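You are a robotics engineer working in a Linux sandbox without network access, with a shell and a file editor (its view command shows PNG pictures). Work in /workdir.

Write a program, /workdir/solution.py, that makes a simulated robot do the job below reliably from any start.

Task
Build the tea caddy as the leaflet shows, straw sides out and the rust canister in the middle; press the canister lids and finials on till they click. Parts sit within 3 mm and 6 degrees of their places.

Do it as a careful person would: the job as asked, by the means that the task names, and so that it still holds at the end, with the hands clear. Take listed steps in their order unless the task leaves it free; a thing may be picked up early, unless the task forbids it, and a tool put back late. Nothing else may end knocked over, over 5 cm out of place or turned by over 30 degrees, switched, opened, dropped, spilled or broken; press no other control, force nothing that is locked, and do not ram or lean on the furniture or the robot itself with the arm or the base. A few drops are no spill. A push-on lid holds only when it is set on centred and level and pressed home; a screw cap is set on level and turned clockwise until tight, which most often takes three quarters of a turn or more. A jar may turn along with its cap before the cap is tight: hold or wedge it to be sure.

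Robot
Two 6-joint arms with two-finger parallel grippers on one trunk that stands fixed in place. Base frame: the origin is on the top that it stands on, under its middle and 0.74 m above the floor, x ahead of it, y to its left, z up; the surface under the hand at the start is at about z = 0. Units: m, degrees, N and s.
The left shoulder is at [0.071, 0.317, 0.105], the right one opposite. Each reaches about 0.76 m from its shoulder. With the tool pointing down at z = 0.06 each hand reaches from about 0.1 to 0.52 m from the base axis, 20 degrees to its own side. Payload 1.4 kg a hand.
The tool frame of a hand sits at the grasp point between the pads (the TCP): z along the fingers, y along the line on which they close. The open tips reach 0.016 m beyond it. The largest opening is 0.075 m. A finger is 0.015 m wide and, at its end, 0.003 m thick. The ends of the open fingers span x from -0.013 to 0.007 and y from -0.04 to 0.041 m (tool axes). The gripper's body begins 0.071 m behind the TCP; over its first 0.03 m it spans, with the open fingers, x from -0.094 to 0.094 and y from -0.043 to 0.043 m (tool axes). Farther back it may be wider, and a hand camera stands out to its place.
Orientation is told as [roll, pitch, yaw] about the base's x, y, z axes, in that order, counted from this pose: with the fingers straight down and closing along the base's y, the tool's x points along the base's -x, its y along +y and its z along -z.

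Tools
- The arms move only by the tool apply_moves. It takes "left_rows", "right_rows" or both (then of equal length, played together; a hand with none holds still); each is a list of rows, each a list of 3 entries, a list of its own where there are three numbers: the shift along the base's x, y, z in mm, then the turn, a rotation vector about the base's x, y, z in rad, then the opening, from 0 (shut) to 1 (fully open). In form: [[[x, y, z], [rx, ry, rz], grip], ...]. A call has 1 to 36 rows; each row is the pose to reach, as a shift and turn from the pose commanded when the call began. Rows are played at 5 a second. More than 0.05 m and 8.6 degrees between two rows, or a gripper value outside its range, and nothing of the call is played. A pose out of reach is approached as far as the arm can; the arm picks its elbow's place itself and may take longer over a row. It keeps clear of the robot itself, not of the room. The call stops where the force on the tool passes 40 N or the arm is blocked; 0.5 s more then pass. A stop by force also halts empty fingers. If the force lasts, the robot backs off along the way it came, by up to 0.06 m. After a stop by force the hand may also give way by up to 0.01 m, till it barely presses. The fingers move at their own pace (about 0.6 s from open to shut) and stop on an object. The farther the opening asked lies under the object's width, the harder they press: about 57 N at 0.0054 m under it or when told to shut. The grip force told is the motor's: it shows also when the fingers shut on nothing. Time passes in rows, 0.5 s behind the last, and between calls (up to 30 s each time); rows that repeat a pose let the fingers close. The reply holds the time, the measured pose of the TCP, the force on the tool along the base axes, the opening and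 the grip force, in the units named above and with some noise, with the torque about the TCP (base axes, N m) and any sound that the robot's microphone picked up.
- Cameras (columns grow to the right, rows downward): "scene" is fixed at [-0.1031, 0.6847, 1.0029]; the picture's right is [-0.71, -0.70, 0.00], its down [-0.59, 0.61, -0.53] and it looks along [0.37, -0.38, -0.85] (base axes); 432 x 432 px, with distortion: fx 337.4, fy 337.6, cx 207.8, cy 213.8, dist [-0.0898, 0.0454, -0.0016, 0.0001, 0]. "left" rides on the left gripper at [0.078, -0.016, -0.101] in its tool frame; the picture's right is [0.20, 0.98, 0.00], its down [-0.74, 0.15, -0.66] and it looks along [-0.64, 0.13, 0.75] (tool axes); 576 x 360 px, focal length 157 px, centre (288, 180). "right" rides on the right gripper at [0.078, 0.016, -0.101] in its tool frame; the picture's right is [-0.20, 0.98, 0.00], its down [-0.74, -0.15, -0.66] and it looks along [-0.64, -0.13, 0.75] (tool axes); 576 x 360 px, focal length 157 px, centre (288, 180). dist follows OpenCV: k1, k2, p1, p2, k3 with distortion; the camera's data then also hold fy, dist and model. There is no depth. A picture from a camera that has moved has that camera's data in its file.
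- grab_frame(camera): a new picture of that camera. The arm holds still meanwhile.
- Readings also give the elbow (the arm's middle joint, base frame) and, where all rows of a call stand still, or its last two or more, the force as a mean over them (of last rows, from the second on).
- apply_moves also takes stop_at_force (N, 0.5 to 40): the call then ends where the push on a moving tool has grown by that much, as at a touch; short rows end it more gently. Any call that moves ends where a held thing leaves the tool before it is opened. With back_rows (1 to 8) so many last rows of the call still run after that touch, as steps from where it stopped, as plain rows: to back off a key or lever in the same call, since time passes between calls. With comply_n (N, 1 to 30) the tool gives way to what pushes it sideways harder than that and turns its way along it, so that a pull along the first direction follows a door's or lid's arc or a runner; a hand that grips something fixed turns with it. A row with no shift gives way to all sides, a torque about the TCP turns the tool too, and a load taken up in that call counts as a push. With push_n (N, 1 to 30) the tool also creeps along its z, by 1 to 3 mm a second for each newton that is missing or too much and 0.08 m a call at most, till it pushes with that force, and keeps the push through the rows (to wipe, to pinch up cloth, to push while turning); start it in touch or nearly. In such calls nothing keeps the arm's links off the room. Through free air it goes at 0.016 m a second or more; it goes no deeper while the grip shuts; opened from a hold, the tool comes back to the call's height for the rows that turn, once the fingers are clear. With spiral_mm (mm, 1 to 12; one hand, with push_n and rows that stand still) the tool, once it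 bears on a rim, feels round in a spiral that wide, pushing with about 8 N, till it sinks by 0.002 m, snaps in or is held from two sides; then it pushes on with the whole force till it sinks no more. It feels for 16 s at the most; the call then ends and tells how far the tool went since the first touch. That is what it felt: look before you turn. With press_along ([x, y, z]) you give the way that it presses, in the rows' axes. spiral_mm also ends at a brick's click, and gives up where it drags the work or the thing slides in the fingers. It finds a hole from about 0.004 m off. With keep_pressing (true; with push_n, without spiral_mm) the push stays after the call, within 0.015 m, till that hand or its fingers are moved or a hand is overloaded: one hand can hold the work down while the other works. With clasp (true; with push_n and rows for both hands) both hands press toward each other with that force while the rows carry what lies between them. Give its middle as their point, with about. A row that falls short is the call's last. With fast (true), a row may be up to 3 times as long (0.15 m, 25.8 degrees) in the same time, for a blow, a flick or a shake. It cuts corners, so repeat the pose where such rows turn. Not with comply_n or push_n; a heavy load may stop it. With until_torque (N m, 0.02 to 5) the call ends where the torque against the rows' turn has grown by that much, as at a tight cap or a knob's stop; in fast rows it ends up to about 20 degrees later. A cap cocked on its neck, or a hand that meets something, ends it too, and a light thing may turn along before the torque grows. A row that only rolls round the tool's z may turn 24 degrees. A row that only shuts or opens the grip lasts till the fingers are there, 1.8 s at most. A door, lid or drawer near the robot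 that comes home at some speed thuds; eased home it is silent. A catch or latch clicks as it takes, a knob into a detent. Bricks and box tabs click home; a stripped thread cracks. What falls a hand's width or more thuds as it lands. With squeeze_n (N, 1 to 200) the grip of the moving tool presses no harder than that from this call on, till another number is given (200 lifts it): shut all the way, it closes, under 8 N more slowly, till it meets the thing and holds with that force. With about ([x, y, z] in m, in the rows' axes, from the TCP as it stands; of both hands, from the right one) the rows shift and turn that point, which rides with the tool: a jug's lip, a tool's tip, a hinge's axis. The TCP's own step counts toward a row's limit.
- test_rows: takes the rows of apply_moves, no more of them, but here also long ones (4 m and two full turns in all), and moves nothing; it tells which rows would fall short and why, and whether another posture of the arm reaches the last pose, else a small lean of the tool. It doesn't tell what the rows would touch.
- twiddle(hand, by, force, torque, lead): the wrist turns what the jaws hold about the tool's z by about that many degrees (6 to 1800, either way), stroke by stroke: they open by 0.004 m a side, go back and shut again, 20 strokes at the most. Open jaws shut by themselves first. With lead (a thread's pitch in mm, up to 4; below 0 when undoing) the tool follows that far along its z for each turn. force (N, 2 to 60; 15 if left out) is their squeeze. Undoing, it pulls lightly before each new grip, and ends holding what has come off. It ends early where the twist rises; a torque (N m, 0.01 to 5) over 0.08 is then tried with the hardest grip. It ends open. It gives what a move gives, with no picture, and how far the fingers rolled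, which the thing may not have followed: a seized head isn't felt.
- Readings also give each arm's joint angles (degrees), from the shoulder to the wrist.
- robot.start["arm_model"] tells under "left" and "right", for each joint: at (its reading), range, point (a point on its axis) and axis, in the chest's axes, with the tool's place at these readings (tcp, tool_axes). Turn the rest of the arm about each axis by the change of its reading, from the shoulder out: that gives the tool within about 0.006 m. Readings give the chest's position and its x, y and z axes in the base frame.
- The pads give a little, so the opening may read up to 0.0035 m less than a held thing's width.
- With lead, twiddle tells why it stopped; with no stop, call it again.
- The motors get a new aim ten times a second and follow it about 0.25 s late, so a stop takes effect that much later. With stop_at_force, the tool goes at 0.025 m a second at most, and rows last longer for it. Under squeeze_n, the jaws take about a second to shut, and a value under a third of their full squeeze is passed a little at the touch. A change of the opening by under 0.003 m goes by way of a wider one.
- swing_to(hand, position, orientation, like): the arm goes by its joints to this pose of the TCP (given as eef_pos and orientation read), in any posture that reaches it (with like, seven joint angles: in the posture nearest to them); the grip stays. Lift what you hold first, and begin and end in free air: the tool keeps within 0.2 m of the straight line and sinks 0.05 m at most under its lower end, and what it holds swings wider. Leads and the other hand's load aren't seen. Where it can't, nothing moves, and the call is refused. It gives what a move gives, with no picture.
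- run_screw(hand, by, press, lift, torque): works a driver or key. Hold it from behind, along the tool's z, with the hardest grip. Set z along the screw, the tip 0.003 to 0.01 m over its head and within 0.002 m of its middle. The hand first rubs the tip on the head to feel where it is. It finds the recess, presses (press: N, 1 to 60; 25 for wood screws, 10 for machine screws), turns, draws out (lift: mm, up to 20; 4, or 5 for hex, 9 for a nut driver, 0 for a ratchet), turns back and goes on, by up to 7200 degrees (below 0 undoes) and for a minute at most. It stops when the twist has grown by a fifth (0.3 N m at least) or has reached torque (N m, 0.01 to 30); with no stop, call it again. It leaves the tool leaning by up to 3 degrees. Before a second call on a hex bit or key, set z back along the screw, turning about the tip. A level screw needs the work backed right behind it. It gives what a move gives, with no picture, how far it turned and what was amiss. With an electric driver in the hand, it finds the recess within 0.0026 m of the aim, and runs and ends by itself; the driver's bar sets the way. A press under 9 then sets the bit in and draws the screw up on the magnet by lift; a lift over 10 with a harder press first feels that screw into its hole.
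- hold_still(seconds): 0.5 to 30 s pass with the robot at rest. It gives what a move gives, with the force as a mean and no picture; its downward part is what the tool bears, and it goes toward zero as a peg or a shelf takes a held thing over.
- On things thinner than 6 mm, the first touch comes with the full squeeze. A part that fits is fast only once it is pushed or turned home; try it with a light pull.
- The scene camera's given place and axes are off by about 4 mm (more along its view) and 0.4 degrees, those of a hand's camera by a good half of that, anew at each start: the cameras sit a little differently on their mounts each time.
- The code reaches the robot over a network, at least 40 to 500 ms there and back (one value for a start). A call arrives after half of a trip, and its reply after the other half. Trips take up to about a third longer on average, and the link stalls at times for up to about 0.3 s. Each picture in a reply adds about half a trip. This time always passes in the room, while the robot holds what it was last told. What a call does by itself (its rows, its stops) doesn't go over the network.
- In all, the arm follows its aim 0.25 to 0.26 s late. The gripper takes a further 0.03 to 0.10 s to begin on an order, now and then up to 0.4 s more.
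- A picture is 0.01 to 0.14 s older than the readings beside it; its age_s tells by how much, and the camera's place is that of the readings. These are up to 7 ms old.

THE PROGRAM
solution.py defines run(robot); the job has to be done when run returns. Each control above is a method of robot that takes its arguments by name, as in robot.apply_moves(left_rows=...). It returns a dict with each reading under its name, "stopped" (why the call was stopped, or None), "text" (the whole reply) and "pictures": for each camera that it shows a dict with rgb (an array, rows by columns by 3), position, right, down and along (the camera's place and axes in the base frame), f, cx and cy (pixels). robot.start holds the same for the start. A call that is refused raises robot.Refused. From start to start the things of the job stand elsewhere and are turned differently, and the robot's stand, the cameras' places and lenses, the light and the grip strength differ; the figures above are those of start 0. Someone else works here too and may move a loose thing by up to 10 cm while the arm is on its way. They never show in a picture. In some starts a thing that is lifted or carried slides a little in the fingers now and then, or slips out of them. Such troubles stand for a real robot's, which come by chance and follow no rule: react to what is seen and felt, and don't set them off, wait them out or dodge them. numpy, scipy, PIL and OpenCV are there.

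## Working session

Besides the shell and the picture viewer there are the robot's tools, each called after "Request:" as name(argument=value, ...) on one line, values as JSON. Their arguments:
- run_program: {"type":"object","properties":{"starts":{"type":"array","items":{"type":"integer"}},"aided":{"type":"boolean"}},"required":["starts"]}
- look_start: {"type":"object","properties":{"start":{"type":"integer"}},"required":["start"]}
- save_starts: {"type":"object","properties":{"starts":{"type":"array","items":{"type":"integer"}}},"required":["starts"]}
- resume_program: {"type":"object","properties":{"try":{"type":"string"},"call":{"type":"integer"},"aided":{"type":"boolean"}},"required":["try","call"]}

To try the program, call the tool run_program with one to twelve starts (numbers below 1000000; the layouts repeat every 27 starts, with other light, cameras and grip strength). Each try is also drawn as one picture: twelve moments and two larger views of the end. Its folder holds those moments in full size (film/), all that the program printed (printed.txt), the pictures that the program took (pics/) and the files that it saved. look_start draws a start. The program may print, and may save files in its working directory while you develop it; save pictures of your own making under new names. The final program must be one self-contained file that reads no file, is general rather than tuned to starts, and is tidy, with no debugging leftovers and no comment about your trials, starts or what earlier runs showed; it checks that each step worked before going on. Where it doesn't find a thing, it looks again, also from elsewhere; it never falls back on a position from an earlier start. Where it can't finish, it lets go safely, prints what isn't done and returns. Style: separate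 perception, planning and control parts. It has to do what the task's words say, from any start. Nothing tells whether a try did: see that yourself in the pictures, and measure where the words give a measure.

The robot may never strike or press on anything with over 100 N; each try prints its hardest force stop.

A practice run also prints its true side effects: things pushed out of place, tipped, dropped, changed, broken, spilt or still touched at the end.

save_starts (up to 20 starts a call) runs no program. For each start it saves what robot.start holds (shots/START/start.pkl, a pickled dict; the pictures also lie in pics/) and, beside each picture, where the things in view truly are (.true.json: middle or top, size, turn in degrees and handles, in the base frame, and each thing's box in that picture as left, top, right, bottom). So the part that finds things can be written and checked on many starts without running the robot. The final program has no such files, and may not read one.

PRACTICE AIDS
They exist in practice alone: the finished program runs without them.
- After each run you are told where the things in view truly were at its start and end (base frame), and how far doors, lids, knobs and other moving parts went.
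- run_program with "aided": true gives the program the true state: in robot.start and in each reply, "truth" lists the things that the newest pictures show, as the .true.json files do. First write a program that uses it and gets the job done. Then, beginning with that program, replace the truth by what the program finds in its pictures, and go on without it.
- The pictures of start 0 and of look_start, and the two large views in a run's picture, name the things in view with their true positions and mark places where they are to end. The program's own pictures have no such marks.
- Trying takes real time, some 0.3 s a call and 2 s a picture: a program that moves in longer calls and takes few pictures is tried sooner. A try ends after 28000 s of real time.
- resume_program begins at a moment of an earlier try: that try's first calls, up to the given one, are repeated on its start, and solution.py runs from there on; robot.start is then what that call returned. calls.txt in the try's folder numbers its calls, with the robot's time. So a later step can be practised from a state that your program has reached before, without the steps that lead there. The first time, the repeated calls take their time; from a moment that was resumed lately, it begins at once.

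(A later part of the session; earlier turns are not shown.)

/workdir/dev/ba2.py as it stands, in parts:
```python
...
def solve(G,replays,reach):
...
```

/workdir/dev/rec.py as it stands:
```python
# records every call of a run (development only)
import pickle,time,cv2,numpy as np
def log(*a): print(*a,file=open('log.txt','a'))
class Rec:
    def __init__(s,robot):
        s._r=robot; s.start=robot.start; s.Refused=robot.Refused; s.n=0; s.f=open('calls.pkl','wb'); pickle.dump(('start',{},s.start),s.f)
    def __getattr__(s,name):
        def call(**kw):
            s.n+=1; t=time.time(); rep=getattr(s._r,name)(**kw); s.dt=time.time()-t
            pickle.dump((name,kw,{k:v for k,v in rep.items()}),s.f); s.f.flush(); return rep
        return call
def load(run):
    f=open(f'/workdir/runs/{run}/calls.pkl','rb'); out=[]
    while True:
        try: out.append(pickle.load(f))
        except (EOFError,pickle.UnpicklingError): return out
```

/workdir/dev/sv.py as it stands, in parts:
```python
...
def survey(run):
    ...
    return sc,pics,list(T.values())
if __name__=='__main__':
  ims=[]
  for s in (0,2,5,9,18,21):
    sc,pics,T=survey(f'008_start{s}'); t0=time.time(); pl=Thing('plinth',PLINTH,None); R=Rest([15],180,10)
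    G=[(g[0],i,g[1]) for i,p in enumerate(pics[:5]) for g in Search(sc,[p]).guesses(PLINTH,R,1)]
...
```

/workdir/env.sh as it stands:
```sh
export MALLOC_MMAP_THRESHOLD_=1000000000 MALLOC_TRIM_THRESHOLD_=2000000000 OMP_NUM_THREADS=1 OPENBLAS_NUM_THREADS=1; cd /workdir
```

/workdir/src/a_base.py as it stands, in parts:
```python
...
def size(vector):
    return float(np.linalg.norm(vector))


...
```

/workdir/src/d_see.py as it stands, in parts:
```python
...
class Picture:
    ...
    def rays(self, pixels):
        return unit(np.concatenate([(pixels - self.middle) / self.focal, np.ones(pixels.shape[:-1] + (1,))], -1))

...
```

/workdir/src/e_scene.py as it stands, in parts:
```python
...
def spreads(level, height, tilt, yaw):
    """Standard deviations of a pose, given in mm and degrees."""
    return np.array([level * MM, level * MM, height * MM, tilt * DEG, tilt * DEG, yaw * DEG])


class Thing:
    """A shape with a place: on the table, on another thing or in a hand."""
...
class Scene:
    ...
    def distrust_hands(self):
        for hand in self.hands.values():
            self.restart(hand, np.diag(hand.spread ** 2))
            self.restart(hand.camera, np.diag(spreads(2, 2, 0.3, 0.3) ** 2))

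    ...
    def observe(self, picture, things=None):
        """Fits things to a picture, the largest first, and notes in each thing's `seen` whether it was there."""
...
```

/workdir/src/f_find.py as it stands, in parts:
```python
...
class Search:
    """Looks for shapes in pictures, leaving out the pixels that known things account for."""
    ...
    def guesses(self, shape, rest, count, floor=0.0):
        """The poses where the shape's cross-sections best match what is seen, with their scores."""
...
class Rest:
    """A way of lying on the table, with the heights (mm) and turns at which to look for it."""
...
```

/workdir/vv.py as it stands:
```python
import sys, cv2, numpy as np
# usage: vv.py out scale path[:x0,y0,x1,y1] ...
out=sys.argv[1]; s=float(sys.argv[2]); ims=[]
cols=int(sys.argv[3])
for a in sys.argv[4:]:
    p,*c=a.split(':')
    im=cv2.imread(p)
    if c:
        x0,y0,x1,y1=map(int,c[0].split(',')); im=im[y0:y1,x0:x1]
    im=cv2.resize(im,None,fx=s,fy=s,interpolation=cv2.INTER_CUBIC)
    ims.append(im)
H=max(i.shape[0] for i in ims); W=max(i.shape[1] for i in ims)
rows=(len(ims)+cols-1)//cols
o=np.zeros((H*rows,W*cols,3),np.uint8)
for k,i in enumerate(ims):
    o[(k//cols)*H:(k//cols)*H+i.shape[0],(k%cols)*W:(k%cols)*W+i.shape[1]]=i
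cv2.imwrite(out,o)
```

View /workdir/v/a.png

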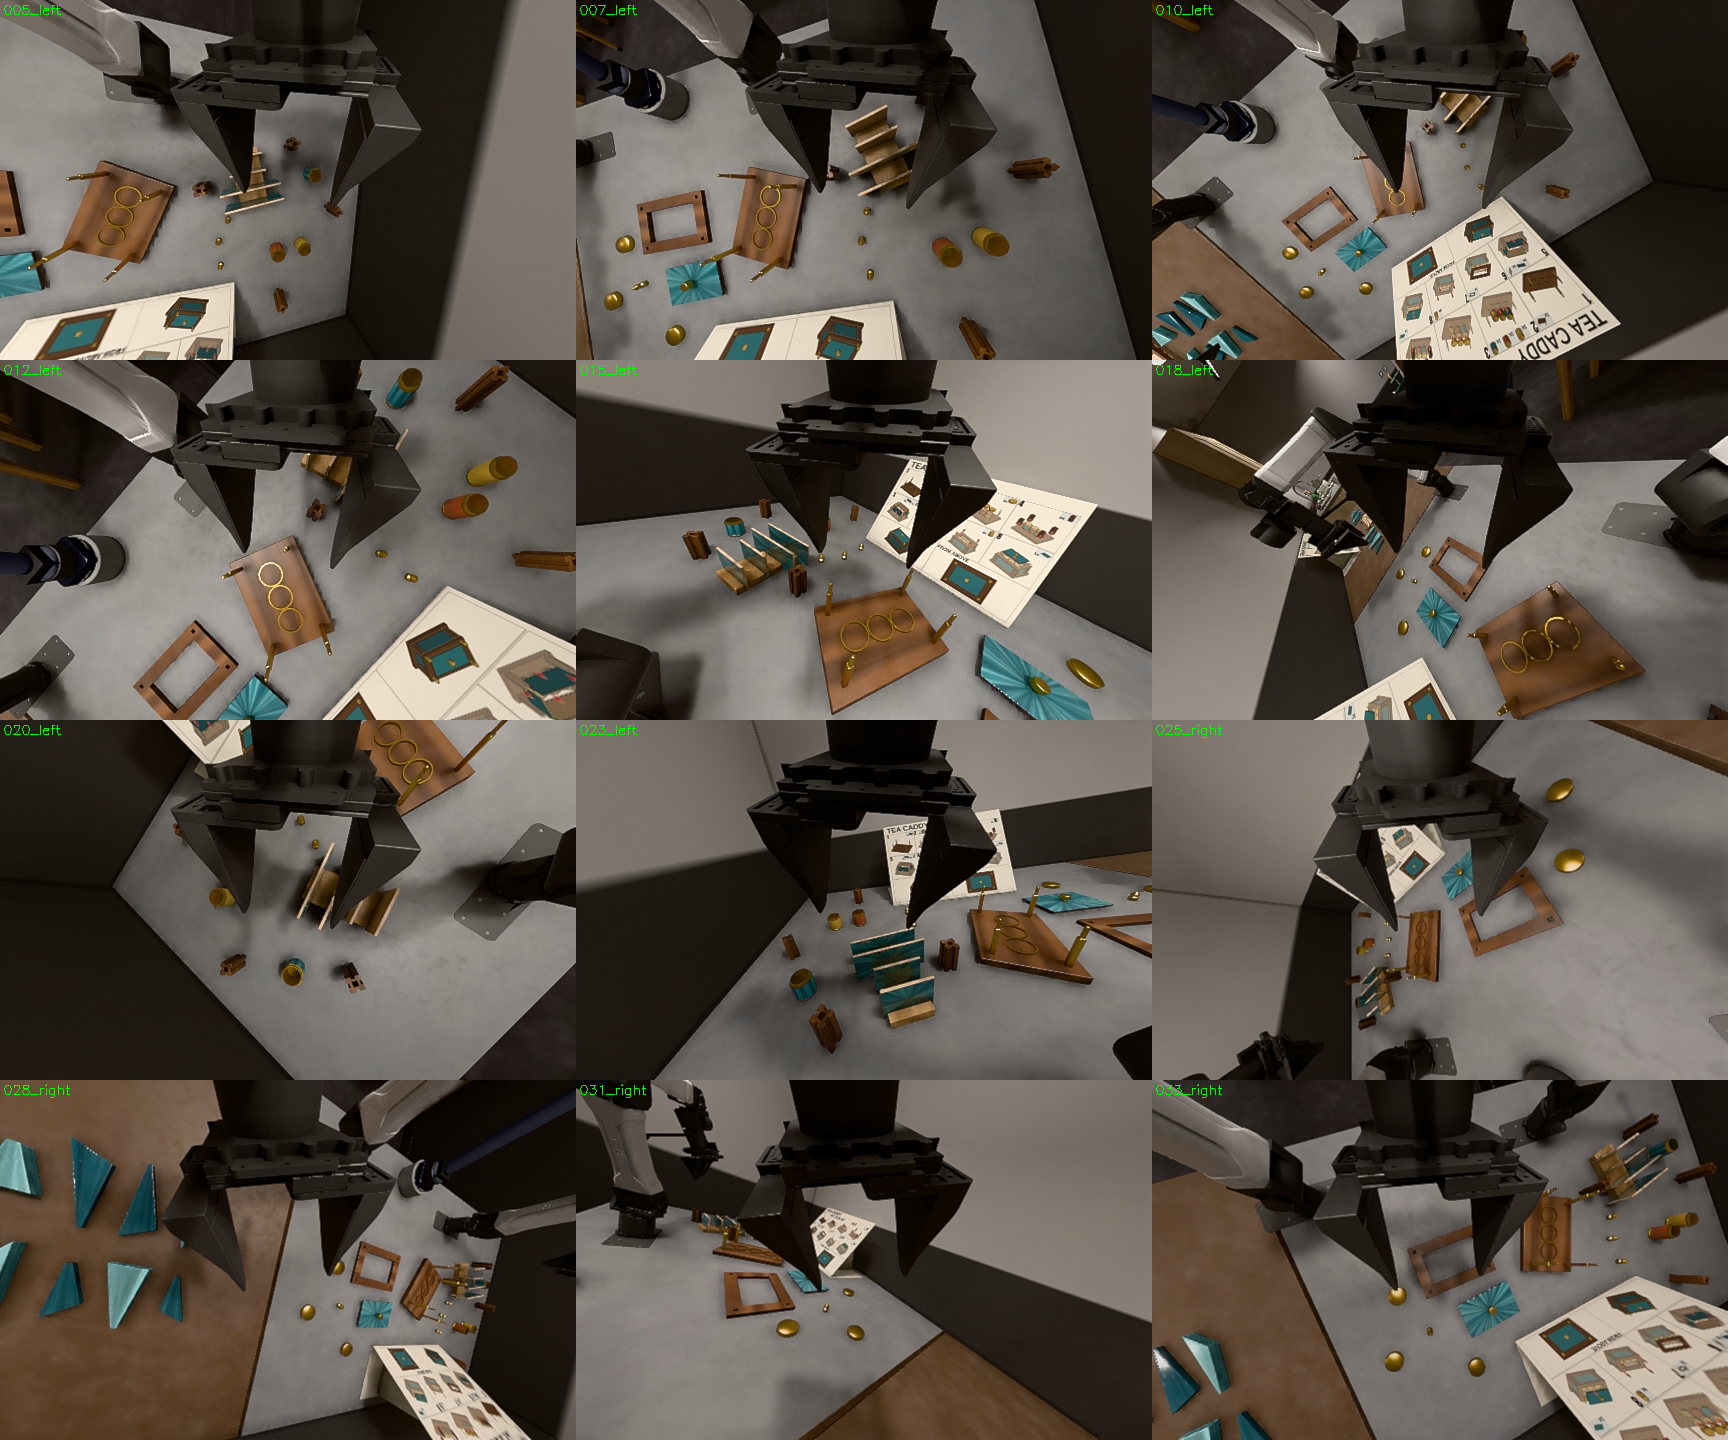

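View /workdir/v/b.png

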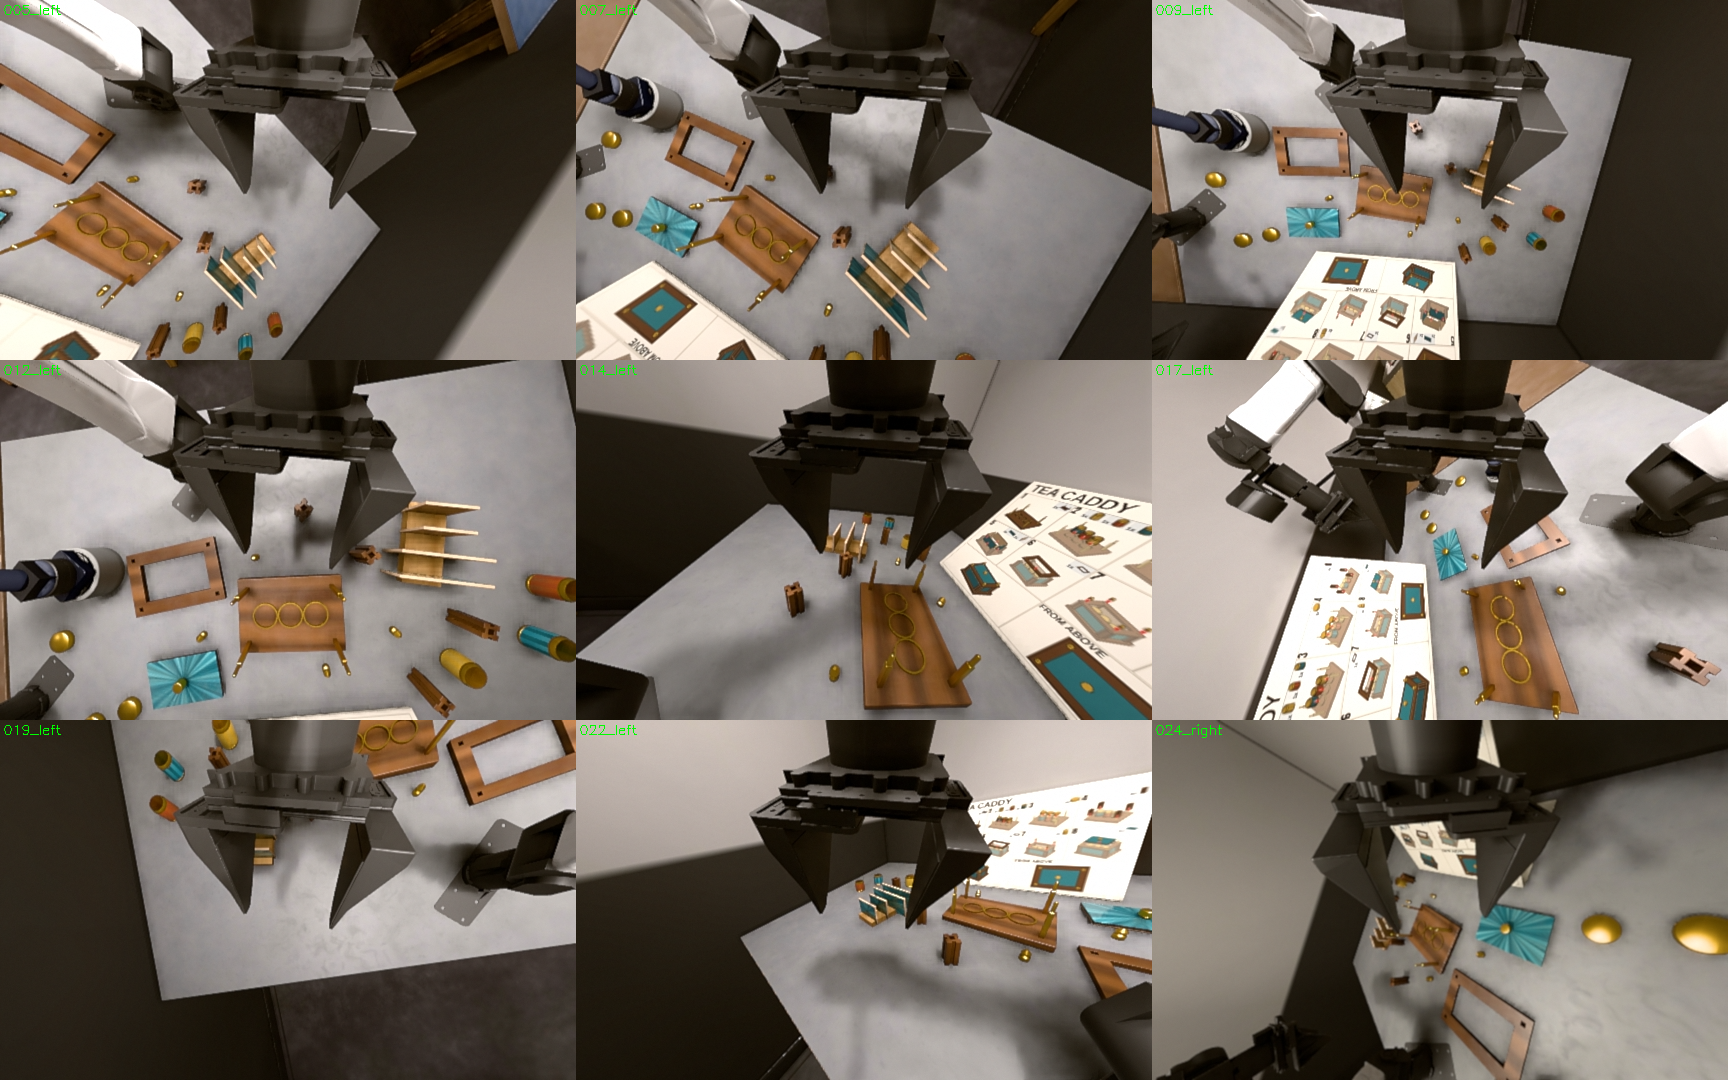

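```bash
cd /workdir; . ./env.sh; cat > dev/lf.py <<'E'
from sv import *
def calib(run):
    sc,pics,T=survey(run); pl=Thing('plinth',PLINTH,None); R=Rest([15],180,10)
    G=[(g[0],i,g[1]) for i,p in enumerate(pics[:5]) for g in Search(sc,[p]).guesses(PLINTH,R,1)]
    g=max(G,key=lambda g:g[0]); sc.put(pl,g[2],spreads(12,.05,.03,5))
    for rep in range(2):
        for p in [pics[g[1]]]*(1-rep)+pics:
            sc.observe(p,[p.hand.gripper]); sc.observe(p)
        if not rep: sc.distrust_hands(); sc.put(pl,pl.pose,spreads(3,.05,.03,1))
    return sc,pics,T
if __name__=='__main__':
    sc,pics,T=calib('008_start0')
    C={'bl':[(4,867,541),(7,888,905),(2,1503,197),(1,893,301),(0,234,282),(3,447,586)],'br':[(4,1009,627),(7,1016,891),(2,1392,268),(1,714,322),(11,1516,1342)],'tr':[(4,1098,505),(7,1001,810),(10,874,1213)],'tl':[(7,882,826),(2,1621,323)]}
    P={}
    for k,L in C.items():
        A=np.zeros((3,3)); b=np.zeros(3)
        for i,u,v in L:
            p=pics[i]; r=p.camera[:3,:3]@p.rays(np.array([575-u%576,359-v%360.])); M=np.eye(3)-np.outer(r,r); A+=M; b+=M@p.camera[:3,3]
        P[k]=np.linalg.solve(A,b); print(k,P[k]*1000)
    print(size(P['bl']-P['br']),size(P['tl']-P['tr']),size(P['bl']-P['tl']),size(P['br']-P['tr']))
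    for s in (0,2,5,9,18,21):
        sc,pics,T=survey(f'008_start{s}')
        print(s,[(int(np.median(p.image.mean(-1)[(np.linalg.norm(p.tint[...,:2],axis=-1)<.1)&(p.image.mean(-1)>70)])),int(np.percentile(p.image.mean(-1),98))) for p in pics[:8]])
E
cd dev; python lf.py; cd ..; python vv.py v/a.png 0.6 7 $(for i in $(seq 0 26); do ls shots/$i/pics/*scene.png; done)
```

```text
bl [567.08 439.49 -11.25]
br [547.71  16.09   5.52]
tr [677.27  18.62 274.72]
tl [695.12 436.32 267.77]
0.42418072264311496 0.41814460277668 0.307009755380077 0.2987734421323112
0 [(119, 221), (110, 203), (130, 214), (130, 216), (134, 233), (127, 174), (125, 156), (113, 145)]
2 [(128, 239), (123, 223), (121, 216), (127, 224), (118, 213), (147, 194), (123, 146), (116, 148)]
5 [(138, 209), (119, 194), (136, 199), (139, 204), (138, 218), (134, 192), (130, 165), (131, 170)]
9 [(125, 231), (117, 223), (121, 208), (127, 222), (124, 216), (136, 177), (126, 153), (122, 161)]
18 [(159, 249), (143, 239), (164, 250), (157, 207), (150, 244), (191, 255), (162, 195), (168, 255)]
21 [(144, 215), (145, 228), (157, 245), (147, 237), (160, 249), (160, 202), (152, 187), (137, 170)]
```

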